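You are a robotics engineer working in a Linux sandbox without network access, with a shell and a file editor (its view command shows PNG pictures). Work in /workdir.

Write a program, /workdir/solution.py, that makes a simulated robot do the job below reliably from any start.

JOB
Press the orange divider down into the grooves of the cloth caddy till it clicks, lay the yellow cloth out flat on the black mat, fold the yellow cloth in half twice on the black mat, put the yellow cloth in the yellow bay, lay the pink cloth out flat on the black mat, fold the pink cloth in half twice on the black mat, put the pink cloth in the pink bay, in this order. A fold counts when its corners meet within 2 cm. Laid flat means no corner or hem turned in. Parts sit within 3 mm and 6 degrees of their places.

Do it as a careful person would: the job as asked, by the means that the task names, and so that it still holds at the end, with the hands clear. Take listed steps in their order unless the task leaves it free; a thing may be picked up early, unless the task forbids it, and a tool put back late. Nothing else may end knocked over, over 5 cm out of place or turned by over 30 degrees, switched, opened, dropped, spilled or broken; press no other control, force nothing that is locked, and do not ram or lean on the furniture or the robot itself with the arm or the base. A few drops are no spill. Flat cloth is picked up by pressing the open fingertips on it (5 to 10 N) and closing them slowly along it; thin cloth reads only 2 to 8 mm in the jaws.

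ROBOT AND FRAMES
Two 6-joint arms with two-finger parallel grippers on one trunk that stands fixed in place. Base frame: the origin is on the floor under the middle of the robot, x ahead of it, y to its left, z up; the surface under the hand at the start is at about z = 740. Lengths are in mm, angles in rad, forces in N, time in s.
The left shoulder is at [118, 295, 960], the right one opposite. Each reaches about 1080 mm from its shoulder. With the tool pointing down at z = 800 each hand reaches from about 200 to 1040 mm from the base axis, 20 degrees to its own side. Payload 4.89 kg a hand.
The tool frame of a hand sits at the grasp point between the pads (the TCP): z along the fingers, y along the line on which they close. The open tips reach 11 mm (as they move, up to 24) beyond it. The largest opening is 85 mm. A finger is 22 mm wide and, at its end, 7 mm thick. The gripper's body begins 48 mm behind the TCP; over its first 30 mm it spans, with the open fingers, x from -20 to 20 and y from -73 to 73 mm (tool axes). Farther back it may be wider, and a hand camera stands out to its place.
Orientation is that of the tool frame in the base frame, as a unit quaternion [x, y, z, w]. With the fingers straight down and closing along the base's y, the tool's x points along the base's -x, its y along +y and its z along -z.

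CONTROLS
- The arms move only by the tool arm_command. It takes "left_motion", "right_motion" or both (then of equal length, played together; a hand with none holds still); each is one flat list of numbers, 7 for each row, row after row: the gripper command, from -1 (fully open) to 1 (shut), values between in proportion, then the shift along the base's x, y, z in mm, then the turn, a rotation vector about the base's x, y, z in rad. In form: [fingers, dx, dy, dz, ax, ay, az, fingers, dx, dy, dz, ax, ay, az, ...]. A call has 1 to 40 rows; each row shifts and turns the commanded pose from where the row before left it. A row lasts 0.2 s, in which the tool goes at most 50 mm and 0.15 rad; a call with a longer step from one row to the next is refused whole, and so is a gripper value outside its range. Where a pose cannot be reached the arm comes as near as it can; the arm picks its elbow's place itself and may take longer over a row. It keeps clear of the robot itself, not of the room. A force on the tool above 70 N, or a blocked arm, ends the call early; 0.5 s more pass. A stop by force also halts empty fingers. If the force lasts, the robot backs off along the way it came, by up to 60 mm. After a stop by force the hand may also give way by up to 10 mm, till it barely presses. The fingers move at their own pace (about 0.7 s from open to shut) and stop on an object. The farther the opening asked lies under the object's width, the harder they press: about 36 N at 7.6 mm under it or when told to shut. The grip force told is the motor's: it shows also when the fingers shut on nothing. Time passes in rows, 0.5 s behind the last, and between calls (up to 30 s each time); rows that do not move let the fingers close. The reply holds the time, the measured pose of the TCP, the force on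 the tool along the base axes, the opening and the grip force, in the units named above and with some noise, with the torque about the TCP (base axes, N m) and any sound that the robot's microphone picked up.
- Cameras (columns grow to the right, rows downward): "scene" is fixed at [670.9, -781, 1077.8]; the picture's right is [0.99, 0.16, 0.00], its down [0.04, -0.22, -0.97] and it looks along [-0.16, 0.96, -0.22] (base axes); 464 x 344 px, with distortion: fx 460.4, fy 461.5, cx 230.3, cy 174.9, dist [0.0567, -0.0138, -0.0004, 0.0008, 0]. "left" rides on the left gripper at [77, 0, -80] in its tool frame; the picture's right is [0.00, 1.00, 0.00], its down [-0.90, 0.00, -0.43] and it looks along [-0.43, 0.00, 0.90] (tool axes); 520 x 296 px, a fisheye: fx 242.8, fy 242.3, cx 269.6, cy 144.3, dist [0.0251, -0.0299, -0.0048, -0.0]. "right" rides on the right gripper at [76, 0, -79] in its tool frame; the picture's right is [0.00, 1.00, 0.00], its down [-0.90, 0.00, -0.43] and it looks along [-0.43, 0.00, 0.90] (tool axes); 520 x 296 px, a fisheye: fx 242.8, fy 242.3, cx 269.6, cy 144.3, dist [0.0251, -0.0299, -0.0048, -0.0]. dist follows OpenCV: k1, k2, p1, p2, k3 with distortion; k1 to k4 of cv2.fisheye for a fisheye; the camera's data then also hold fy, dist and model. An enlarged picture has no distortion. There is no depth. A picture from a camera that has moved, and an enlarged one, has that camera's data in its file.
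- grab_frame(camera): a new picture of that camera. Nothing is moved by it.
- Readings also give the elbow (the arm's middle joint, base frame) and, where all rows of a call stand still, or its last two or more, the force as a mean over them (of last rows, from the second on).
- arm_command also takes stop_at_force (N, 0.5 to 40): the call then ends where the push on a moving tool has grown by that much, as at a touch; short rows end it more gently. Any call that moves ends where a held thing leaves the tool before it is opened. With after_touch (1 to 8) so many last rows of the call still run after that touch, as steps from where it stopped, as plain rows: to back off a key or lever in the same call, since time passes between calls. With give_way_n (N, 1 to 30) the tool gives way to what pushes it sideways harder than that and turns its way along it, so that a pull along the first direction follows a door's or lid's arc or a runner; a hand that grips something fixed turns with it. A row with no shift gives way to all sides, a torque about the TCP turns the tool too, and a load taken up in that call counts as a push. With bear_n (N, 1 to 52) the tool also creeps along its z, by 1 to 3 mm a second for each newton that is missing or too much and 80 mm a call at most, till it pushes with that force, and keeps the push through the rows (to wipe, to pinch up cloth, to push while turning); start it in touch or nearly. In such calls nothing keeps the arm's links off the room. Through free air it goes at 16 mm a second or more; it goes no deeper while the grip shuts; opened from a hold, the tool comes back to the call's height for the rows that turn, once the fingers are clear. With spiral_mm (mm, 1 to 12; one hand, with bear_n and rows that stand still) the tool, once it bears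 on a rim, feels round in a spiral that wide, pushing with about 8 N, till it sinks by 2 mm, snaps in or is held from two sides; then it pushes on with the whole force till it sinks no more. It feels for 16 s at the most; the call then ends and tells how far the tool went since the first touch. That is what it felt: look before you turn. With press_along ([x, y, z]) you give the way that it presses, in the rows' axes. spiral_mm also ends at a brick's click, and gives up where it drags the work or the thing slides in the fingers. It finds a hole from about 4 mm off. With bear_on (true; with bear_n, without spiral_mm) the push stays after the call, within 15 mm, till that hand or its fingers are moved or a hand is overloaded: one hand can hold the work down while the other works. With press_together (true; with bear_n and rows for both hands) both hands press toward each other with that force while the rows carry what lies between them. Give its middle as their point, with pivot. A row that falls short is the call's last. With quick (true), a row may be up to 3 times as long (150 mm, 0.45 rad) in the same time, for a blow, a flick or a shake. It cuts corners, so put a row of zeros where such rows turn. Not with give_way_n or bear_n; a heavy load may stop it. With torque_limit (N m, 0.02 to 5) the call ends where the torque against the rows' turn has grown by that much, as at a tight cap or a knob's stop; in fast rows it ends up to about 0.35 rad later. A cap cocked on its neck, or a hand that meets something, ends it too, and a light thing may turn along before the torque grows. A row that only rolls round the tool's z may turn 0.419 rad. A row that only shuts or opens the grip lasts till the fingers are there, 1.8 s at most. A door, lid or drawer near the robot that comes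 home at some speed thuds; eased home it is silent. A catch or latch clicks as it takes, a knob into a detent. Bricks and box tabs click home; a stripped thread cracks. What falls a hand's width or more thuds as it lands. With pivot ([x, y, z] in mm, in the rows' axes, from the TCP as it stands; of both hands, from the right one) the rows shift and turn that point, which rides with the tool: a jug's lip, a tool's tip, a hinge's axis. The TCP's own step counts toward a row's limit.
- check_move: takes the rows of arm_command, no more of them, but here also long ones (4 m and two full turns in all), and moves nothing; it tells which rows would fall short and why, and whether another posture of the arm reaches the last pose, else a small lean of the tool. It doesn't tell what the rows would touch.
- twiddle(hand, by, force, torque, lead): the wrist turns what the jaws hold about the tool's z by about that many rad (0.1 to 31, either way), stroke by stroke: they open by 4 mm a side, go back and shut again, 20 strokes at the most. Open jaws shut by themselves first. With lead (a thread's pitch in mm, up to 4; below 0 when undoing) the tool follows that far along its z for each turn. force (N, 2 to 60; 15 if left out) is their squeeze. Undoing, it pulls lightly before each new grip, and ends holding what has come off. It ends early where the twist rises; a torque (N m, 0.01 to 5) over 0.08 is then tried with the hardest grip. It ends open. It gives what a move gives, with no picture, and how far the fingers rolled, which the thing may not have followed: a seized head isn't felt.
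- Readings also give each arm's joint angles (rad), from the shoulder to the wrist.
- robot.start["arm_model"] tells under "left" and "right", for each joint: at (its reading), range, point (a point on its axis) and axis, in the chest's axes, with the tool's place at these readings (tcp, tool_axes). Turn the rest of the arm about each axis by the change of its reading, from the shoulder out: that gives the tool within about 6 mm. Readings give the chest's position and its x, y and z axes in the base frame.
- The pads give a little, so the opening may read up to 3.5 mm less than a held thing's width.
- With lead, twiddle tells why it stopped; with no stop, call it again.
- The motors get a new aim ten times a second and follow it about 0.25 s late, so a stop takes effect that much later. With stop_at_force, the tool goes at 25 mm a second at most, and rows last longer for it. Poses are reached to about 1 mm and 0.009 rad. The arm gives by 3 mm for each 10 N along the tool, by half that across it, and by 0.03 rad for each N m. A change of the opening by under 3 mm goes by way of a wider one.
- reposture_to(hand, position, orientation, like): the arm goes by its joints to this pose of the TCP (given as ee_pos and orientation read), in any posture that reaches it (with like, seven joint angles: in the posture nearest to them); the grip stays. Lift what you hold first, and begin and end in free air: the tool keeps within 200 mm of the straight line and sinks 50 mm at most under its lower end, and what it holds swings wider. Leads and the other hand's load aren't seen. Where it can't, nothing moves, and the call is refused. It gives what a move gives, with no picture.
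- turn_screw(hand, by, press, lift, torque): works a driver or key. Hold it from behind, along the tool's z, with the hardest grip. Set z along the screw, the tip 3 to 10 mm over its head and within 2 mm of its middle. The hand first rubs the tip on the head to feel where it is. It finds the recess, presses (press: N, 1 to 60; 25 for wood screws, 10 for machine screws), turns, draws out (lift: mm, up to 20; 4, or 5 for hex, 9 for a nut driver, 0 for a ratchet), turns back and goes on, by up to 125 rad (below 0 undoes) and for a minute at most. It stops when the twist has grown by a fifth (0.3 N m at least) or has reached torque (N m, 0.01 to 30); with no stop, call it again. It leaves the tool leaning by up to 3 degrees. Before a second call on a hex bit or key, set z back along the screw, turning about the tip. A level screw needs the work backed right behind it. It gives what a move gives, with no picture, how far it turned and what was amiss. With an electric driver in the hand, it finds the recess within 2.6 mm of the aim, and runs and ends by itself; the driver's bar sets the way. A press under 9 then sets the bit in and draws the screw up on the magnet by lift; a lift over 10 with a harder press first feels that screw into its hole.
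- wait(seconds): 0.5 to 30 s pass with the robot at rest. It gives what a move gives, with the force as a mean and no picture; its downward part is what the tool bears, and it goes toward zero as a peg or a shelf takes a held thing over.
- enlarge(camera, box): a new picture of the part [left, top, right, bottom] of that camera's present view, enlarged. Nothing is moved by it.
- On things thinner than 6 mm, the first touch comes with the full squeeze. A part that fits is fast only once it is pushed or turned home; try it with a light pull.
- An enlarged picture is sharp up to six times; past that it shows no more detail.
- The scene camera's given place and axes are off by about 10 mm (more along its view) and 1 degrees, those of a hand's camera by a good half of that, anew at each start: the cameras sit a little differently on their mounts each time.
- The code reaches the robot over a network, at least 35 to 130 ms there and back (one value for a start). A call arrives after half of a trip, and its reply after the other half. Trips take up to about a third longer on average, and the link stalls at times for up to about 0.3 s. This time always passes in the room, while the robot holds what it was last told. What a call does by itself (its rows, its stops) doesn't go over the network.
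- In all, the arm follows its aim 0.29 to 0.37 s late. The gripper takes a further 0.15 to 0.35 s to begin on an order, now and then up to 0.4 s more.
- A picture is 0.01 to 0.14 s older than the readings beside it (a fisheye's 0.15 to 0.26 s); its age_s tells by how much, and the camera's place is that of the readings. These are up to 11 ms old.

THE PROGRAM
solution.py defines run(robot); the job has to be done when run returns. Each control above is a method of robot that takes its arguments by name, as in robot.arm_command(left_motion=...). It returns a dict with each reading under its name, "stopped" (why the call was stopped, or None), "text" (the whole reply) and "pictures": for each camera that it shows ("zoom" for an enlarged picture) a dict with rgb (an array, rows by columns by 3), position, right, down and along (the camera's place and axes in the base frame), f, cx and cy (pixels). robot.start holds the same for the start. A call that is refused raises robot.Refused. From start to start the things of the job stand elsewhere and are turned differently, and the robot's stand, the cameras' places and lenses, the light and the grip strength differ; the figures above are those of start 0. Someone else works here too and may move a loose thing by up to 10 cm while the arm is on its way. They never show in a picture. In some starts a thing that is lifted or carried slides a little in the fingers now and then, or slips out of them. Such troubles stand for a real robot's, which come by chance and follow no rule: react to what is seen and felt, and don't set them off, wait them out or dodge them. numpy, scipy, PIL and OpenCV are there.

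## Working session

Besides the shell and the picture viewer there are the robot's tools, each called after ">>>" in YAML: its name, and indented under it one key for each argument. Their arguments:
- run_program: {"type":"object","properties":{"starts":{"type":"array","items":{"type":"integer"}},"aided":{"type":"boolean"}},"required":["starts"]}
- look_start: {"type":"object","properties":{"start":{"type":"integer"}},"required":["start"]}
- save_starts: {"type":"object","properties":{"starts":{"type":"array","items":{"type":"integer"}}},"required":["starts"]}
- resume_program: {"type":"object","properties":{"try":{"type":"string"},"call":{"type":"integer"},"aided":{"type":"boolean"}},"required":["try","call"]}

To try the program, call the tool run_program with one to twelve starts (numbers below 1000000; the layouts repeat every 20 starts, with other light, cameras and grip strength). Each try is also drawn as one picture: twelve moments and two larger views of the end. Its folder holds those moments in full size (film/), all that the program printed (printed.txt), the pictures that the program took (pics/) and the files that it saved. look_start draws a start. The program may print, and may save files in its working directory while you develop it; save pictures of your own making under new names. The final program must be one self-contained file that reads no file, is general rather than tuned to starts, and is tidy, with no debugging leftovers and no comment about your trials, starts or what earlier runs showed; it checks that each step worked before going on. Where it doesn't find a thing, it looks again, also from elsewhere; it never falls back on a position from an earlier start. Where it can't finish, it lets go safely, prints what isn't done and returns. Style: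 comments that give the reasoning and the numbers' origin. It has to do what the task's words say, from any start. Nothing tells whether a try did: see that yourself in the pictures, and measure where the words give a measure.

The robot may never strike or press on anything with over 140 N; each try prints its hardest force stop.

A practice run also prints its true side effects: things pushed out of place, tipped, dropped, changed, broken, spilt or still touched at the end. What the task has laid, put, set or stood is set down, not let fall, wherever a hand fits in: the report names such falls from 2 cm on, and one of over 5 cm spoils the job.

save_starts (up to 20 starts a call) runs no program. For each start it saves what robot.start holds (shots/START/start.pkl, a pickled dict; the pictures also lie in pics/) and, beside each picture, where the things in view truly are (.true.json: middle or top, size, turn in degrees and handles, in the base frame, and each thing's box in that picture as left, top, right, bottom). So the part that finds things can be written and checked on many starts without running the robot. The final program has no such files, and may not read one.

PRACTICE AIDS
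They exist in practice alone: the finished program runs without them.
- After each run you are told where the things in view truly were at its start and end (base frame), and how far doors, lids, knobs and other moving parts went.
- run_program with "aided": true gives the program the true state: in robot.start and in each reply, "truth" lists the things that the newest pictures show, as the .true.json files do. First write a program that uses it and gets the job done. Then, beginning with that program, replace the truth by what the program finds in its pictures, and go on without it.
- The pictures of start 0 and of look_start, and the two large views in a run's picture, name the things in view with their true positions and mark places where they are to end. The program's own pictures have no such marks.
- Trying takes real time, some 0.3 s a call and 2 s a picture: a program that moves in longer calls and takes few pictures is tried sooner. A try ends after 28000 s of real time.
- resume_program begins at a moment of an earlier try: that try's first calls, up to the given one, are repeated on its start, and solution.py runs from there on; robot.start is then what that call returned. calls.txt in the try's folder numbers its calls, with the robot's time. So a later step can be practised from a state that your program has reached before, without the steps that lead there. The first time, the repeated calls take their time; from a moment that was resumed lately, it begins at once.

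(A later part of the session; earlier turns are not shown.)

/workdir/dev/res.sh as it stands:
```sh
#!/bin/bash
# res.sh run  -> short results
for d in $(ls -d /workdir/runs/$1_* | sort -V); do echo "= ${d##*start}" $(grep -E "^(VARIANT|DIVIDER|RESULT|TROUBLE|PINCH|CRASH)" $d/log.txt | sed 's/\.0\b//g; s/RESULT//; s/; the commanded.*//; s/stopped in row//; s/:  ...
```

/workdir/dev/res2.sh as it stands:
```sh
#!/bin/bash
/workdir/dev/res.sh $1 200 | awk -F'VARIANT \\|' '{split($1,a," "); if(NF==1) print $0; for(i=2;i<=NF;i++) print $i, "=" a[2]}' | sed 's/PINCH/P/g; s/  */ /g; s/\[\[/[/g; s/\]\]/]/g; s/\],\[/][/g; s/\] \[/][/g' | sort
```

```bash
cd /workdir/dev; ./res2.sh 034 | sed -E 's/flat [0-9]+ P [0-9.]+ [0-9.]+ f1/f1/; s/ =2..//' | cut -c1-300
```

```text
 T00 N00 C0 y f1 [-4,7][0,3] P 3.6 3.9 z [-28,15,2][-9,15,-1][8,11,10] f2 [-6,15][-1,6][-7,10] S16 20 P 5.1 bay [2,-6][-1,5][-7,6] S19 21 0.26
 T00 N05 C1 p f1 [-4,6][-1,1] P 4.5 3.6 z [-20,18,0][-14,10,-3][4,5,6] f2 [-7,11][0,4][-4,7] S13 18 P 5.1 bay [-10,-2][-4,-1][-7,-6] S10 22 0.26
 T01 N01 C1 y f1 [-3,6][0,3] CRASH Trouble('the right hand fell short of its goal')
 T02 N02 C2 y f1 [0,9][0,1] CRASH Trouble('the right hand fell short of its goal')
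 T03 N03 C3 y f1 [-1,8][0,0] CRASH Trouble('the right hand fell short of its goal')
 T04 N04 C0 y f1 [-2,7][-2,2] CRASH Trouble('the right hand fell short of its goal')
 T05 N05 C1 y f1 [-4,6][-2,3] CRASH Trouble('the right hand fell short of its goal')
 T06 N06 C2 y f1 [-6,6][-2,3] CRASH Trouble('the right hand fell short of its goal')
 T07 N07 C3 y f1 [-2,7][-2,1] CRASH Trouble('the right hand fell short of its goal')
 T08 N08 C0 y f1 [-3,8][-1,1] CRASH Trouble('the right hand fell short of its goal')
 T09 N02 C2 p f1 [-3,7][-3,2] P 2.9 2.2 tr [-3,-14][-6,-23] P 2.1 4.2 z [-16,-18,3][-14,9,0][3,-32,6] f2 [-28,-10][-2,9][-2,-32] S41 30 P 9.2 bay [5,-99][-3,-11][32,17] S119 41 0.26
 T09 N09 C1 y f1 [-4,6][1,2] P 3 2 tr [-7,-14][-3,-15] P 2.8 3.5 z [-39,11,4][-29,18,6][2,11,19] f2 [-14,10][-3,6][-13,4] S17 20 P 6.7 bay [-4,2][-6,6][-8,4] S11 38 0.21
 T10 N10 C2 y f1 [-5,5][-4,3] CRASH Trouble('the right hand fell short of its goal')
 T11 N04 C0 p f1 [-4,5][-3,2] P 3.4 4.8 z [-23,17,6][-14,10,3][11,6,11] f2 [-8,19][-2,10][-2,3] S20 15 P 3.4 bay [4,14][0,10][-6,-11] S27 35 0.22
 T11 N11 C3 y f1 [-4,6][-1,1] P 4.3 3.3 z [-30,15,3][-11,14,-2][1,9,8] f2 [-8,19][-1,10][-4,8] S20 17 P 3.9 bay [1,-14][-1,6][-1,10] S24 40 0.23
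```

```bash
cd /workdir/dev; ls -la . src; cat mk.sh; wc -l src/*.py; cat tail.py; cat dbg.py
```

```text
.:
total 13576
drwxr-xr-x 3 agent agent    4096 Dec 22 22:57 .
drwxr-xr-x 8 agent agent    4096 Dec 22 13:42 ..
-rw-r--r-- 1 agent agent    5662 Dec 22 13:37 base.py
-rw-r--r-- 1 agent agent    4980 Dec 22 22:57 dbg.py
-rw-r--r-- 1 agent agent    1521 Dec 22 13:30 e1.py
-rw-r--r-- 1 agent agent    1571 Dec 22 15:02 e10.py
-rw-r--r-- 1 agent agent    3763 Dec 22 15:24 e11.py
-rw-r--r-- 1 agent agent    1831 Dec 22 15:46 e12.py
-rw-r--r-- 1 agent agent     843 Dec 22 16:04 e13.py
-rw-r--r-- 1 agent agent    3369 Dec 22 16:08 e14.py
-rw-r--r-- 1 agent agent    2560 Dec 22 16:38 e15.py
-rw-r--r-- 1 agent agent    4438 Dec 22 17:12 e16.py
-rw-r--r-- 1 agent agent     166 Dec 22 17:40 e17.py
-rw-r--r-- 1 agent agent     959 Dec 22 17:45 e18.py
-rw-r--r-- 1 agent agent     523 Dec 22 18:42 e19.py
-rw-r--r-- 1 agent agent    2211 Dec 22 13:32 e2.py
-rw-r--r-- 1 agent agent     559 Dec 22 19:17 e20.py
-rw-r--r-- 1 agent agent     397 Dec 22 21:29 e21.py
-rw-r--r-- 1 agent agent     779 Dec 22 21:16 e22.py
-rw-r--r-- 1 agent agent     293 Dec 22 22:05 e23.py
-rw-r--r-- 1 agent agent     375 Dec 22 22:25 e24.py
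-rw-r--r-- 1 agent agent     976 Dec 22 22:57 e25.py
-rw-r--r-- 1 agent agent    1240 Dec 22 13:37 e3.py
-rw-r--r-- 1 agent agent    1560 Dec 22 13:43 e4.py
-rw-r--r-- 1 agent agent    1335 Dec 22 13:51 e5.py
-rw-r--r-- 1 agent agent    2408 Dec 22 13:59 e6.py
-rw-r--r-- 1 agent agent    1539 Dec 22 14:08 e7.py
-rw-r--r-- 1 agent agent    2613 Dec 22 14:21 e8.py
-rw-r--r-- 1 agent agent    1731 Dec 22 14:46 e9.py
-rw-r--r-- 1 agent agent    3486 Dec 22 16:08 f.py
-rw-r--r-- 1 agent agent    2842 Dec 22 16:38 g.py
-rw-r--r-- 1 agent agent    6697 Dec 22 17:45 h.py
-rw-r--r-- 1 agent agent     717 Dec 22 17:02 hang.py
-rw-r--r-- 1 agent agent     701 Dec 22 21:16 hdr.py
-rw-r--r-- 1 agent agent    3730 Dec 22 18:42 i.py
-rw-r--r-- 1 agent agent    3943 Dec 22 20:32 j.py
-rw-r--r-- 1 agent agent    4525 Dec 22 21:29 k.py
-rw-r--r-- 1 agent agent    3697 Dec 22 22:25 l.py
-rw-r--r-- 1 agent agent   58861 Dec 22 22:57 lib.py
-rw-r--r-- 1 agent agent 1001037 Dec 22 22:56 m.png
-rw-r--r-- 1 agent agent    3535 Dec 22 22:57 m2.py
-rwxr-xr-x 1 agent agent     220 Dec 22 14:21 mk.sh
-rw-r--r-- 1 agent agent    1051 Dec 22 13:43 mont.py
-rw-r--r-- 1 agent agent     651 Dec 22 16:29 pick.py
-rwxr-xr-x 1 agent agent     337 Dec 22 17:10 res.sh
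-rwxr-xr-x 1 agent agent     230 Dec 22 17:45 res2.sh
-rw-r--r-- 1 agent agent    1010 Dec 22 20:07 rs.py
drwxr-xr-x 2 agent agent    4096 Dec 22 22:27 src
-rw-r--r-- 1 agent agent 2522160 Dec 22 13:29 starts0.png
-rw-r--r-- 1 agent agent 2505962 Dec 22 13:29 starts1.png
-rw-r--r-- 1 agent agent 2481766 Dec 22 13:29 starts2.png
-rw-r--r-- 1 agent agent 2520030 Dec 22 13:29 starts3.png
-rw-r--r-- 1 agent agent 2505285 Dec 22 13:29 starts4.png
-rw-r--r-- 1 agent agent    1009 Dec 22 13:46 t1.py
-rw-r--r-- 1 agent agent     474 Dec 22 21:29 t10.py
-rw-r--r-- 1 agent agent     568 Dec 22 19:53 t11.py
-rw-r--r-- 1 agent agent     740 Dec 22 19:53 t12.py
-rw-r--r-- 1 agent agent    1061 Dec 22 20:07 t13.py
-rw-r--r-- 1 agent agent    1422 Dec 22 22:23 t14.py
-rw-r--r-- 1 agent agent    1523 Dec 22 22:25 t15.py
-rw-r--r-- 1 agent agent    1913 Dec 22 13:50 t2.py
-rw-r--r-- 1 agent agent    1181 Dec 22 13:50 t3.py
-rw-r--r-- 1 agent agent     335 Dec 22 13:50 t4.py
-rw-r--r-- 1 agent agent    1569 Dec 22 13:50 t5.py
-rw-r--r-- 1 agent agent    1243 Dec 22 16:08 t6.py
-rw-r--r-- 1 agent agent    1552 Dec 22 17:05 t7.py
-rw-r--r-- 1 agent agent     822 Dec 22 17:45 t8.py
-rw-r--r-- 1 agent agent    1077 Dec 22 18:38 t9.py
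-rw-r--r-- 1 agent agent     166 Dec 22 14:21 tail.py
-rw-r--r-- 1 agent agent    7484 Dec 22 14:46 x.py
-rw-r--r-- 1 agent agent    4652 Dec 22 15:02 y.py
-rw-r--r-- 1 agent agent    3035 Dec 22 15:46 z.py

src:
total 80
drwxr-xr-x 2 agent agent  4096 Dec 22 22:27 .
drwxr-xr-x 3 agent agent  4096 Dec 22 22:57 ..
-rw-r--r-- 1 agent agent  9495 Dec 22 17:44 a_motion.py
-rw-r--r-- 1 agent agent  7180 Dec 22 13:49 b_camera.py
-rw-r--r-- 1 agent agent  9103 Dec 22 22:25 c_survey.py
-rw-r--r-- 1 agent agent  5034 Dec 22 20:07 d_bench.py
-rw-r--r-- 1 agent agent 10191 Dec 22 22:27 e_divider.py
-rw-r--r-- 1 agent agent  4105 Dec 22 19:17 f_outline.py
-rw-r--r-- 1 agent agent  6081 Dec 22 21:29 g_spread.py
-rw-r--r-- 1 agent agent  2692 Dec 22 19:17 h_pinch.py
#!/bin/bash
# usage: mk.sh experiment.py  -> builds a development solution.py and lib.py
cd /workdir/dev
cat src/*.py dbg.py > lib.py
cat lib.py "$@" tail.py > ../solution.py
python3 -m py_compile ../solution.py && date
  229 src/a_motion.py
  147 src/b_camera.py
  180 src/c_survey.py
   87 src/d_bench.py
  202 src/e_divider.py
   76 src/f_outline.py
  103 src/g_spread.py
   56 src/h_pinch.py
 1080 total

_run = run
def run(robot):
    try: _run(robot)
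    except Exception as e:
        import traceback
        log("CRASH", repr(e)[:200]); log(traceback.format_exc())


# ---- development only ----
import time, pickle, os
_L = [[436.7, 448.2, 1047.8], [493.1, 585.8, 988.6], [411.3, 499.3, 1044.5], [466.9, 559.4, 1011.8], [433.0, 485.6, 1080.8], [392.5, 511.4, 1013.6], [436.9, 638.6, 1019.3], [499.0, 604.6, 983.6], [450.2, 514.6, 1058.0], [343.8, 497.7, 1066.5], [420.5, 447.7, 1072.9], [453.5, 604.3, 989.5], [425.9, 505.8, 1071.2], [348.3, 521.9, 1087.3], [412.4, 475.4, 1016.3], [476.6, 524.7, 1040.1], [416.8, 522.2, 1000.6], [454.1, 486.3, 1071.6], [391.8, 445.6, 1076.5], [451.8, 513.0, 1087.0]]
_AM = {'left': {'point': [[60.0, 420.0, 0.0]]}, 'right': {'point': [[60.0, -420.0, 0.0]]}}

_D = [(620,-181),(673,-190),(620,-191),(780,-194),(726,-195),(632,-184),(607,-171),(612,-170),(648,-204),(644,-168),(707,-206),(750,-177)]
def layout_index():
    return int(np.argmin(np.linalg.norm(np.array(_D) - FIRST["handled divider"]["centre"][:2], axis=1)))
FIRST = {}
def start_index(robot):
    return int(np.argmin(np.linalg.norm(np.array(_L) - robot.start["left_ee_pos"], axis=1)))
_T0 = time.time()
TRUTH = {}
NAMES = ["yellow cloth"]
_N = [0]
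_NOW = [0.0]
def fmt(v):
    if isinstance(v, (float, np.floating)): return f"{v:.2f}"
    if isinstance(v, np.ndarray): return str(np.round(v, 2 if np.abs(v).max(initial=0) < 10 else 1).tolist())
    return str(v)
def log(*a):
    with open("log.txt", "a") as f: f.write(" ".join(fmt(v) for v in a) + "\n")
def _note(r):
    for t in r.get("truth", []) or []:
        TRUTH[t["name"]] = t; FIRST.setdefault(t["name"], t)
        if t["name"] in NAMES:
            if "own_corners" in t: log("      TRUE", t["name"], np.array(t["own_corners"]).astype(int).tolist(), "top", int(t["top_z"]), "open", t["lies_open"], {k: v for k, v in t.items() if k not in ("name", "own_corners", "top_z", "lies_open", "corners")})
            else: log("      TRUE", t["name"], t.get("centre"), t.get("yaw"), t.get("tilt"), t.get("foot_top_z"))
class Spy:
    def __init__(self, robot):
        self._r = robot; self.start = dict(robot.start); self.Refused = robot.Refused; self.n = 0
        if "left_ee_pos" not in self.start: self.start = dict(robot.wait(seconds=0.5)); self.n = 1
        self.start.setdefault("arm_model", _AM)
        _note(self.start)
    def __getattr__(self, name):
        fn = getattr(self._r, name)
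        def call(**kw):
            self.n += 1
            try: r = fn(**kw)
            except self.Refused as e:
                log("    REFUSED", name, e); raise
            if "time_s" in r:
                _NOW[0] = r["time_s"]
                s = f"    #{self.n} [{r['time_s']:.0f}s real {time.time()-_T0:.0f}]"
                for h in HANDS:
                    if h + "_motion" in kw or kw.get("hand") == h:
                        s += f" {h[0].upper()} n={len(kw.get(h+'_motion',[]))//7} p={r[h+'_ee_pos']} F={r.get(h+'_mean force', r[h+'_ft_force'])} w={r[h+'_width']} g={r[h+'_gripper_force']}"
                ex = {k: v for k, v in r.items() if not (k.startswith(("left_", "right_", "left j", "right j", "chest", "stopped")) or k in ("text", "time_s", "truth", "pictures"))}
                log(s, ("STOP " + r["stopped"][:130]) if r["stopped"] else "", ex or "")
            elif name == "check_move":
                if "every row" not in r["text"]: log("    check", r["text"][:200])
            else: _note(r)
            return r
        return call
_view0 = Eyes._view
def _view(self, hand, picture):
    v = _view0(self, hand, picture)
    os.makedirs("v", exist_ok=True)
    _N[0] += 1
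    name = f"v/{_N[0]:03d}_{hand[0]}"
    cv2.imwrite(name + ".png", picture["rgb"][:, :, ::-1])
    pickle.dump(({k: x for k, x in picture.items() if k != "rgb"}, self.mount[hand].copy(), tuple(v.tool), v.opening, dict(TRUTH)), open(name + ".pkl", "wb"))
    log("    view", name)
    v.name = name
    return v
Eyes._view = _view
_SC = {}
def side(robot, P, half=200):
    if "p" not in _SC: _SC["p"] = robot.grab_frame(camera="scene")["pictures"]["scene"]
    pic = _SC["p"]
    d = np.array(P, float) - pic["position"]; z = d @ pic["along"]
    u, v = pic["cx"] + pic["f"] * (d @ pic["right"]) / z, pic["cy"] + pic["f"] * (d @ pic["down"]) / z
    r = half * pic["f"] / z
    try: rr = robot.enlarge(camera="scene", box=[int(max(0, u - r)), int(max(0, v - .74 * r)), int(min(464, u + r)), int(min(344, v + .74 * r))])
    except robot.Refused: return
    _N[0] += 1
    os.makedirs("v", exist_ok=True)
    cv2.imwrite(f"v/{_N[0]:03d}_s.png", rr["pictures"]["zoom"]["rgb"][:, :, ::-1])
    log("    view", f"v/{_N[0]:03d}_s")
def load_view(path):
    path = path[:-4] if path.endswith((".png", ".pkl")) else path
    pic, mount, tool, opening, truth = pickle.load(open(path + ".pkl", "rb"))
    pic["rgb"] = cv2.imread(path + ".png")[:, :, ::-1].copy()
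    if not mount.any(): mount = np.concatenate([told_axes(pic).T @ (pic["position"] - tool[0]), np.zeros(3)])
    v = View(pic, mount, Pose(*tool), opening); v.truth = truth; v.name = path; v.mount0 = mount
    return v
```

```bash
cd /workdir/dev; cat src/a_motion.py src/b_camera.py
```

```text
import itertools
import math
from collections import namedtuple

import cv2
import numpy as np
from scipy import ndimage
from scipy.optimize import least_squares
from scipy.spatial.transform import Rotation

# ----------------------------------------------------------------------------------------------
# Geometry
# ----------------------------------------------------------------------------------------------

HANDS = ("left", "right")
UP = np.array([0.0, 0.0, 1.0])
WIDE_OPEN = 85.0
Pose = namedtuple("Pose", "p R")      # the TCP, and the tool's axes as the columns of a matrix


class Trouble(Exception):
    """A step went wrong; the caller looks again and repeats it, or gives up."""


def unit(v):
    return np.asarray(v, float) / (np.linalg.norm(v) + 1e-12)


def toward(angle):
    return np.array([math.cos(angle), math.sin(angle)])


def heading(v):
    return math.atan2(v[1], v[0])


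def across(v):
    """The level vector v turned a quarter turn to the left."""
    return np.array([-v[1], v[0]], float)


def wrap(angle, period=2 * math.pi):
    return (angle + period / 2) % period - period / 2


def at_height(xy, z):
    xy = np.asarray(xy, float)[..., :2]
    return np.concatenate([xy, np.full(xy.shape[:-1] + (1,), float(z))], axis=-1)


def turn(vector):
    return Rotation.from_rotvec(vector).as_matrix()


def leaning(lean):
    """The turn that swings downward fingers toward the level vector lean, by its length in rad."""
    return turn([lean[1], -lean[0], 0.0])


def tool_axes(yaw, lean=(0.0, 0.0)):
    """Fingers down with the camera looking toward yaw and the jaws closing across it, then leant."""
    return leaning(lean) @ turn(yaw * UP) @ np.diag([-1.0, 1.0, -1.0])


def raised(pose, by):
    return Pose(pose.p + by * UP, pose.R)


def tip_reach(opening):
    """How far the fingertips stand beyond the TCP.

    They swing on 57 mm links, from 11 mm when wide open to 24 mm when nearly shut."""
    sine = opening / 114.0 - 0.087
    return 11.0 + 53.7 * (math.sqrt(1 - sine * sine) - 0.7525)


def tip_pose(point, R, opening=0.0):
    """The pose that puts the middle of the fingertips over a point, their lowest edge at its height."""
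    # A tip is 22 mm wide and 7 mm thick, so one of its edges hangs lower when the tool leans.
    droop = 11.0 * abs(R[2, 0]) + (opening / 2 + 7.0) * abs(R[2, 1])
    return Pose(np.asarray(point, float) + droop * UP - tip_reach(opening) * R[:, 2], R)


# ----------------------------------------------------------------------------------------------
# Arms
# ----------------------------------------------------------------------------------------------

class Arms:
    """Moves one or both hands through poses, and keeps the latest readings."""

    ROW_TIME, ROW_TURN, MOST_ROWS = 0.2, 0.14, 40       # just inside arm_command's limits

    def __init__(self, robot):
        self.robot = robot
        self.reading = robot.start
        self.model = robot.start["arm_model"]
        self.chest = np.array(robot.start["chest position"], float)
        self.aim = {hand: self.pose(hand) for hand in HANDS}
        self.opening = {hand: WIDE_OPEN for hand in HANDS}
        self.felt = {hand: np.zeros(3) for hand in HANDS}       # the force during the last move
        self.heard = []
        self.at_rest = True

    def pose(self, hand):
        return Pose(np.array(self.reading[hand + "_ee_pos"], float),
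                    Rotation.from_quat(self.reading[hand + "_orientation"]).as_matrix())

    def tip(self, hand):
        p, R = self.pose(hand)
        return p + tip_reach(self.width(hand)) * R[:, 2]

    def width(self, hand):
        return float(self.reading[hand + "_width"])

    def force(self, hand):
        return np.array(self.reading.get(hand + "_mean force", self.reading[hand + "_ft_force"]), float)

    def shoulder(self, hand):
        return self.chest + np.array(self.model[hand]["point"][0], float)

    def bearing(self, hand, point):
        """The heading from the arm's first axis to a point; the wrist rolls 2.7 rad either way of it."""
        return heading(np.asarray(point)[:2] - self.shoulder(hand)[:2])

    def slack(self, hand, pose):
        """How far the arm is from being stretched straight at a pose, in mm.

        Lengths from arm_model: upper arm 425, forearm 392, sideways offset 134, wrist link 100,
        and 242 from the wrist to the TCP."""
        fingers = pose.R[:, 2]
        wrist = pose.p - 242.0 * fingers - self.shoulder(hand)
        offset = math.asin(min(1.0, 134.0 / np.linalg.norm(wrist[:2])))
        ahead = toward(heading(wrist) + (offset if hand == "left" else -offset))
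        link = unit(np.cross(fingers, at_height(across(ahead), 0)))
        return 817.0 - np.linalg.norm(wrist - 100.0 * link)

    def play(self, rows, **options):
        """Sends rows, given as {hand: [(opening, shift, turn), ...]}; returns why it stopped, or None."""
        count = len(next(iter(rows.values())))
        for first in range(0, count, self.MOST_ROWS):
            motions = {}
            for hand, its_rows in rows.items():
                flat = []
                for opening, shift, spin in its_rows[first:first + self.MOST_ROWS]:
                    flat += [1 - 2 * opening / WIDE_OPEN, *shift, *spin]
                    self.aim[hand] = Pose(self.aim[hand].p + shift, turn(spin) @ self.aim[hand].R)
                    self.opening[hand] = opening
                motions[hand + "_motion"] = [float(value) for value in flat]
            self.at_rest = False
            try:
                self._keep(self.robot.arm_command(**motions, **options))
                stopped = self.reading["stopped"]
                self.felt = {hand: self.force(hand) for hand in HANDS}
            finally:
                self._recover_aims(rows, 0.0 if options else 2.0)
            if stopped:
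                return stopped
        return None

    def settle(self):
        """Waits out the arm's lag and a picture's age, so that the next picture matches the readings."""
        if not self.at_rest:
            self._keep(self.robot.wait(seconds=0.6))
            self.at_rest = True

    def _keep(self, reading):
        self.reading = reading
        if reading.get("heard"):
            self.heard.append(str(reading["heard"]))

    def _recover_aims(self, hands, tolerance):
        # Rows are steps from the commanded pose. Where the robot has changed that by itself, it is
        # found again from the pose at rest and the arm's give: 0.3 mm/N along the tool, half across.
        def astray(hand):
            return np.linalg.norm(self.pose(hand).p - self.aim[hand].p) > tolerance or twisted(hand)

        def twisted(hand):
            return Rotation.from_matrix(self.pose(hand).R @ self.aim[hand].R.T).magnitude() > 0.02

        if any(astray(hand) for hand in hands):
            self.settle()
        for hand in filter(astray, hands):
            (p, R), force = self.pose(hand), self.force(hand)
            if np.linalg.norm(force) > 3.0:                 # below that it is sensor noise
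                p = p - R @ (np.array([0.15, 0.15, 0.3]) * (R.T @ force))
            self.aim[hand] = Pose(p, R if twisted(hand) else self.aim[hand].R)

    def rows_through(self, paths, speed, opening=None):
        """Rows that take the hands through their lists of poses in step with each other."""
        rows = {hand: [] for hand in paths}
        here = {hand: self.aim[hand] for hand in paths}
        for goals in zip(*paths.values()):
            legs = {hand: (goal.p - here[hand].p, Rotation.from_matrix(goal.R @ here[hand].R.T).as_rotvec())
                    for hand, goal in zip(paths, goals)}
            count = max(max(1, math.ceil(np.linalg.norm(shift) / (speed * self.ROW_TIME)),
                            math.ceil(np.linalg.norm(spin) / self.ROW_TURN)) for shift, spin in legs.values())
            for hand, (shift, spin) in legs.items():
                jaws = self.opening[hand] if opening is None else opening
                rows[hand] += [(jaws, shift / count, spin / count)] * count
            here = dict(zip(paths, goals))
        return rows

    def follow(self, paths, speed=220.0, opening=None):
        """Moves through {hand: [pose, ...]} at speed mm/s and makes sure that the hands got there."""
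        for _ in range(2):
            stopped = self.play(self.rows_through(paths, speed, opening))
            if stopped:
                raise Trouble(stopped)
            paths = {hand: path[-1:] for hand, path in paths.items()}
            short = [hand for hand, path in paths.items() if np.linalg.norm(self.pose(hand).p - path[0].p) > 8.0]
            if not short:
                return
            if np.linalg.norm(self.felt[short[0]]) > 8.0:
                break
        raise Trouble(f"the {short[0]} hand fell short of its goal")

    def go(self, goals, speed=220.0, opening=None):
        self.follow({hand: [goal] for hand, goal in goals.items()}, speed, opening)

    def go_exactly(self, goals, speed=220.0, opening=None):
        """Also takes out the millimetre or two by which the arm misses a pose."""
        self.go(goals, speed, opening)
        self._recover_aims(goals, 0.0)
        self.go(goals)

    def stand(self, hands, openings, **options):
        """Rows that move the fingers alone, through a list of openings."""
        zero = np.zeros(3)
        return self.play({hand: [(opening, zero, zero) for opening in openings] for hand in hands}, **options)


# ----------------------------------------------------------------------------------------------
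# Cameras
# ----------------------------------------------------------------------------------------------

def told_axes(picture):
    return np.column_stack([picture[name] for name in ("right", "down", "along")])


class View:
    """A picture from a hand camera, with the geometry to go between its pixels and the base frame."""

    def __init__(self, picture, mount, tool, opening):
        self.picture, self.tool, self.opening = picture, tool, opening
        self.rgb = picture["rgb"]
        self.focal = np.array([picture["f"], picture.get("fy", picture["f"])], float)
        self.centre = np.array([picture["cx"], picture["cy"]], float)
        self.remount(mount)

    def remount(self, mount):
        """mount holds the way from the TCP to the camera (mm) and its twist (rad), in its told axes."""
        self.mount, told = mount, told_axes(self.picture)
        self.place = self.tool.p + told @ mount[:3]
        self.axes = told @ turn(mount[3:])

    def pixels(self, points):
        local = (np.asarray(points, float) - self.place) @ self.axes
        side, depth = local[..., :2], local[..., 2:]
        if self.picture.get("model") != "fisheye":
            return self.centre + self.focal * side / np.maximum(depth, 1e-3)
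        radius = np.linalg.norm(side, axis=-1, keepdims=True) + 1e-9
        angle = np.minimum(np.arctan2(radius, depth), 1.3)      # the lens law turns back beyond its rim
        law = 1 + sum(k * angle ** (2 * n + 2) for n, k in enumerate(self.picture["dist"]))
        return self.centre + self.focal * side * angle * law / radius

    def rays(self, pixels):
        """Lines of sight of an enlarged picture, which has no distortion."""
        return at_height((np.asarray(pixels, float) - self.centre) / self.focal, 1.0) @ self.axes.T

    def on_plane(self, pixels, z):
        rays = self.rays(pixels)
        return (self.place + rays * (z - self.place[2]) / rays[..., 2:])[..., :2]

    def unblocked(self):
        """The pixels that show the room rather than this hand's own gripper or the lens's rim."""
        free = np.ones(self.rgb.shape[:2], np.uint8)
        half, tip = self.opening / 2, tip_reach(self.opening)
        # Boxes in the tool frame, a few mm larger than the fingers, their links and the body.
        boxes = [((-42, 42), (-45, 45), (-75, -42))]
        for side in (-1, 1):
            boxes.append(((-16, 16), (side * (half - 5), side * (half + 20)), (-30, tip + 5)))
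            boxes.append(((-25, 25), (side * (half - 15), side * 80), (-75, tip - 32)))
        for box in boxes:
            corners = np.array(list(itertools.product(*(np.linspace(*span, 3) for span in box))))
            outline = np.clip(self.pixels(self.tool.p + corners @ self.tool.R.T), -9999, 9999)
            cv2.fillConvexPoly(free, cv2.convexHull(outline.astype(np.int32)), 0)
        if self.picture.get("model") == "fisheye":
            rows, columns = np.indices(free.shape)
            free[np.hypot(columns - self.centre[0], rows - self.centre[1]) > self.focal[0]] = 0
        return free > 0


class Plan:
    """A view redrawn as a map of a level plane: columns run along x and rows along y."""

    def __init__(self, view, z, middle, half, cell=1.0):
        self.view, self.z, self.cell = view, z, cell
        self.origin = np.asarray(middle, float)[:2] - half
        count = int(2 * half / cell) + 1
        cells = np.stack(np.meshgrid(np.arange(count), np.arange(count)), axis=-1)
        source = view.pixels(at_height(self.points(cells), z)).astype(np.float32)
        self.rgb = cv2.remap(view.rgb, source, None, cv2.INTER_LINEAR)
        self.seen = cv2.remap(view.unblocked().astype(np.uint8) * 255, source, None, cv2.INTER_LINEAR) == 255

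    def points(self, cells):
        return self.origin + self.cell * np.asarray(cells, float)

    def cells(self, points):
        return (np.asarray(points, float)[..., :2] - self.origin) / self.cell

    def sample(self, image, points):
        return sample(image, self.cells(points))


def sample(image, pixels):
    """An image's values between its pixels; zero outside it."""
    pixels = np.asarray(pixels, float)
    flat = pixels.reshape(-1, 2)
    values = ndimage.map_coordinates(np.asarray(image, np.float32), [flat[:, 1], flat[:, 0]], order=1)
    return values.reshape(pixels.shape[:-1])


class Eyes:
    """Takes pictures with the hand cameras."""

    # The open fingers hide the picture's lower part; the middle of the rest lies 13 degrees
    # from the fingers' direction, so an upright hand looks down at that slant.
    SLANT = math.radians(13)

    def __init__(self, robot, arms):
        self.robot, self.arms = robot, arms
        self.mount, self.first = {}, {}
        for hand in HANDS:
            picture = robot.grab_frame(camera=hand)["pictures"][hand]
            way = told_axes(picture).T @ (picture["position"] - arms.pose(hand).p)
            self.mount[hand] = np.concatenate([way, np.zeros(3)])
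            self.first[hand] = self._view(hand, picture)

    def _view(self, hand, picture):
        return View(picture, self.mount[hand], self.arms.pose(hand), self.arms.width(hand))

    def wide(self, hand):
        self.arms.settle()
        return self._view(hand, self.robot.grab_frame(camera=hand)["pictures"][hand])

    def expected(self, hand, tool):
        """The geometry of the whole fisheye view as it would be from a tool pose."""
        first = self.first[hand]
        swing = tool.R @ first.tool.R.T
        picture = dict(first.picture, **{name: swing @ first.picture[name] for name in ("right", "down", "along")})
        return View(picture, self.mount[hand], tool, self.arms.width(hand))

    def close_up(self, hand, points):
        """An enlarged picture that takes in the given points."""
        self.arms.settle()
        whole = self.expected(hand, self.arms.pose(hand))
        pixels = whole.pixels(points)
        size = np.array(whole.rgb.shape[1::-1])
        # The enlarged picture is square and takes its scale from the box's width.
        side = np.minimum(max(np.ptp(pixels, axis=0).max(), 80), size)
        low = np.clip((pixels.min(axis=0) + pixels.max(axis=0) - side) / 2, 0, size - side)
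        reply = self.robot.enlarge(camera=hand, box=[int(value) for value in (*low, *(low + side))])
        return self._view(hand, reply["pictures"]["zoom"])

    def pose_to_see(self, hand, point, yaw, distance, slant=SLANT):
        """The tool pose whose camera sees a point from that far, looking toward yaw and down at a slant."""
        R = tool_axes(yaw, (slant - self.SLANT) * toward(yaw))
        sight = at_height(math.sin(slant) * toward(yaw), -math.cos(slant))
        first = self.first[hand]
        return Pose(point - distance * sight - R @ first.tool.R.T @ (first.place - first.tool.p), R)


def square(middle, half, yaw=0.0):
    """The corners of a level square or rectangle, anticlockwise."""
    corners = np.array([[-1, -1], [1, -1], [1, 1], [-1, 1]]) * half
    return np.asarray(middle, float)[:2] + corners @ np.array([toward(yaw), across(toward(yaw))])
```

```bash
cd /workdir; ls runs | tail -14; ls runs/034_start220; tail -40 runs/034_start220/log.txt | cut -c1-260; cat runs/034_start220/printed.txt | tail -10 | cut -c1-300
```

```text
033_start210
033_start211
034_start220
034_start221
034_start222
034_start223
034_start224
034_start225
034_start226
034_start227
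034_start228
034_start229
034_start230
034_start231
calls.txt
film
film.png
log.txt
pics
printed.txt
solution.py
v
    #371 [537s real 1193] L n=8 p=[721.0, 276.3, 852.2] F=[-0.9, -0.3, -0.1] w=85.3 g=0.0  
    #372 [538s real 1195]  
      TRUE pink cloth [[705, 326, 741], [712, 319, 741], [712, 315, 743], [708, 322, 747]] top 758 open 0.27 {'centre': [638.0, 248.0, 744.0]}
    view v/050_l
    #374 [541s real 1199] L n=10 p=[694.0, 303.4, 867.5] F=[0.2, 0.5, -0.2] w=85.3 g=0.0  
    #375 [542s real 1200]  
    #376 [543s real 1201] L n=2 p=[693.5, 304.5, 796.6] F=[-1.0, -1.1, 0.4] w=85.3 g=0.1  
    #377 [544s real 1202]  
    #378 [545s real 1203] L n=1 p=[694.8, 305.3, 797.5] F=[0.6, -0.2, 0.0] w=85.3 g=0.1  
    #379 [547s real 1204] L n=3 p=[695.5, 307.4, 755.4] F=[-0.4, -0.6, -0.6] w=85.3 g=0.0  
    #380 [549s real 1206] L n=7 p=[695.6, 307.5, 750.5] F=[-1.47, 0.19, 7.42] w=85.5 g=0.3  
    #381 [550s real 1207]  
    #382 [552s real 1212] L n=1 p=[697.6, 307.3, 762.4] F=[-0.5, 0.7, 0.4] w=49.7 g=0.1 STOP stopped in row 1 (left hand): the force on the tool passed its limit at 70 N (the readings are from after the stop); the commanded {'stops so far': '1, the hardest at 
    #383 [553s real 1218]  {'stops so far': '1, the hardest at 70 N'}
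    #384 [554s real 1223] L n=1 p=[697.1, 307.1, 764.2] F=[-1.18, 0.09, 8.13] w=5.1 g=27.9  {'stops so far': '1, the hardest at 70 N'}
PINCH 5.1
    #385 [558s real 1239] L n=14 p=[597.8, 208.8, 1024.4] F=[-0.6, -0.9, -0.4] w=5.1 g=28.3  {'stops so far': '1, the hardest at 70 N'}
    #386 [559s real 1242]  {'stops so far': '1, the hardest at 70 N'}
    #387 [565s real 1271] L n=27 p=[686.9, -61.5, 945.5] F=[-0.2, 0.3, -0.1] w=4.4 g=28.1  {'stops so far': '1, the hardest at 70 N'}
    #388 [566s real 1275]  {'stops so far': '1, the hardest at 70 N'}
    #389 [571s real 1293] L n=18 p=[569.7, 62.4, 774.6] F=[0.2, -0.2, 0.0] w=4.4 g=27.1  {'stops so far': '1, the hardest at 70 N'}
    #390 [572s real 1297]  {'stops so far': '1, the hardest at 70 N'}
    #391 [574s real 1303] L n=1 p=[569.6, 62.5, 774.3] F=[0.24, 0.1, 0.05] w=33.6 g=0.1  {'stops so far': '1, the hardest at 70 N'}
    #392 [575s real 1309] L n=3 p=[570.3, 62.5, 809.0] F=[-0.2, 0.0, 0.2] w=33.6 g=0.1  {'stops so far': '1, the hardest at 70 N'}
    #393 [576s real 1310] L n=2 p=[570.4, 63.0, 837.3] F=[0.6, 0.3, -0.5] w=33.6 g=0.0  {'stops so far': '1, the hardest at 70 N'}
    #394 [578s real 1311] L n=1 p=[571.4, 62.5, 823.6] F=[-0.6, 0.8, -0.9] w=0.0 g=22.9  {'stops so far': '1, the hardest at 70 N'}
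    #395 [578s real 1312] L n=1 p=[571.4, 62.5, 823.7] F=[0.29, -0.26, -0.06] w=0.0 g=23.1  {'stops so far': '1, the hardest at 70 N'}
    #396 [581s real 1316] L n=7 p=[571.4, 61.2, 773.2] F=[-0.4, -0.3, 1.4] w=0.0 g=22.8  {'stops so far': '1, the hardest at 70 N'}
    #397 [583s real 1321] L n=7 p=[572.4, 62.0, 893.0] F=[-0.2, -0.3, -0.3] w=0.0 g=22.5  {'stops so far': '1, the hardest at 70 N'}
    #398 [584s real 1322] L n=4 p=[674.6, -20.2, 949.9] F=[0.7, 1.2, 0.6] w=85.3 g=0.1  {'stops so far': '1, the hardest at 70 N'}
    #399 [585s real 1323]  {'stops so far': '1, the hardest at 70 N'}
      TRUE pink cloth [[558, 77, 747], [564, 78, 747], [568, 79, 747], [561, 73, 751]] top 762 open 0.26 {'centre': [631.0, 2.0, 749.0]}
    view v/051_l
      TRUE pink cloth [[558, 77, 747], [564, 78, 747], [568, 79, 747], [561, 73, 751]] top 762 open 0.26 {'centre': [631.0, 2.0, 749.0]}
RESULT bay [[-10, -2], [-4, -1], [-7, -6]] S10 22
RESULT 0.26
    #402 [587s real 1327] L n=3 p=[617.6, 34.8, 847.1] F=[-0.5, 0.1, 0.2] w=85.3 g=0.1  {'stops so far': '1, the hardest at 70 N'}
    #403 [588s real 1328]  {'stops so far': '1, the hardest at 70 N'}
      TRUE pink cloth [[558, 77, 747], [564, 78, 747], [568, 79, 747], [561, 73, 751]] top 762 open 0.26 {'centre': [631.0, 2.0, 749.0]}
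    view v/052_l
```

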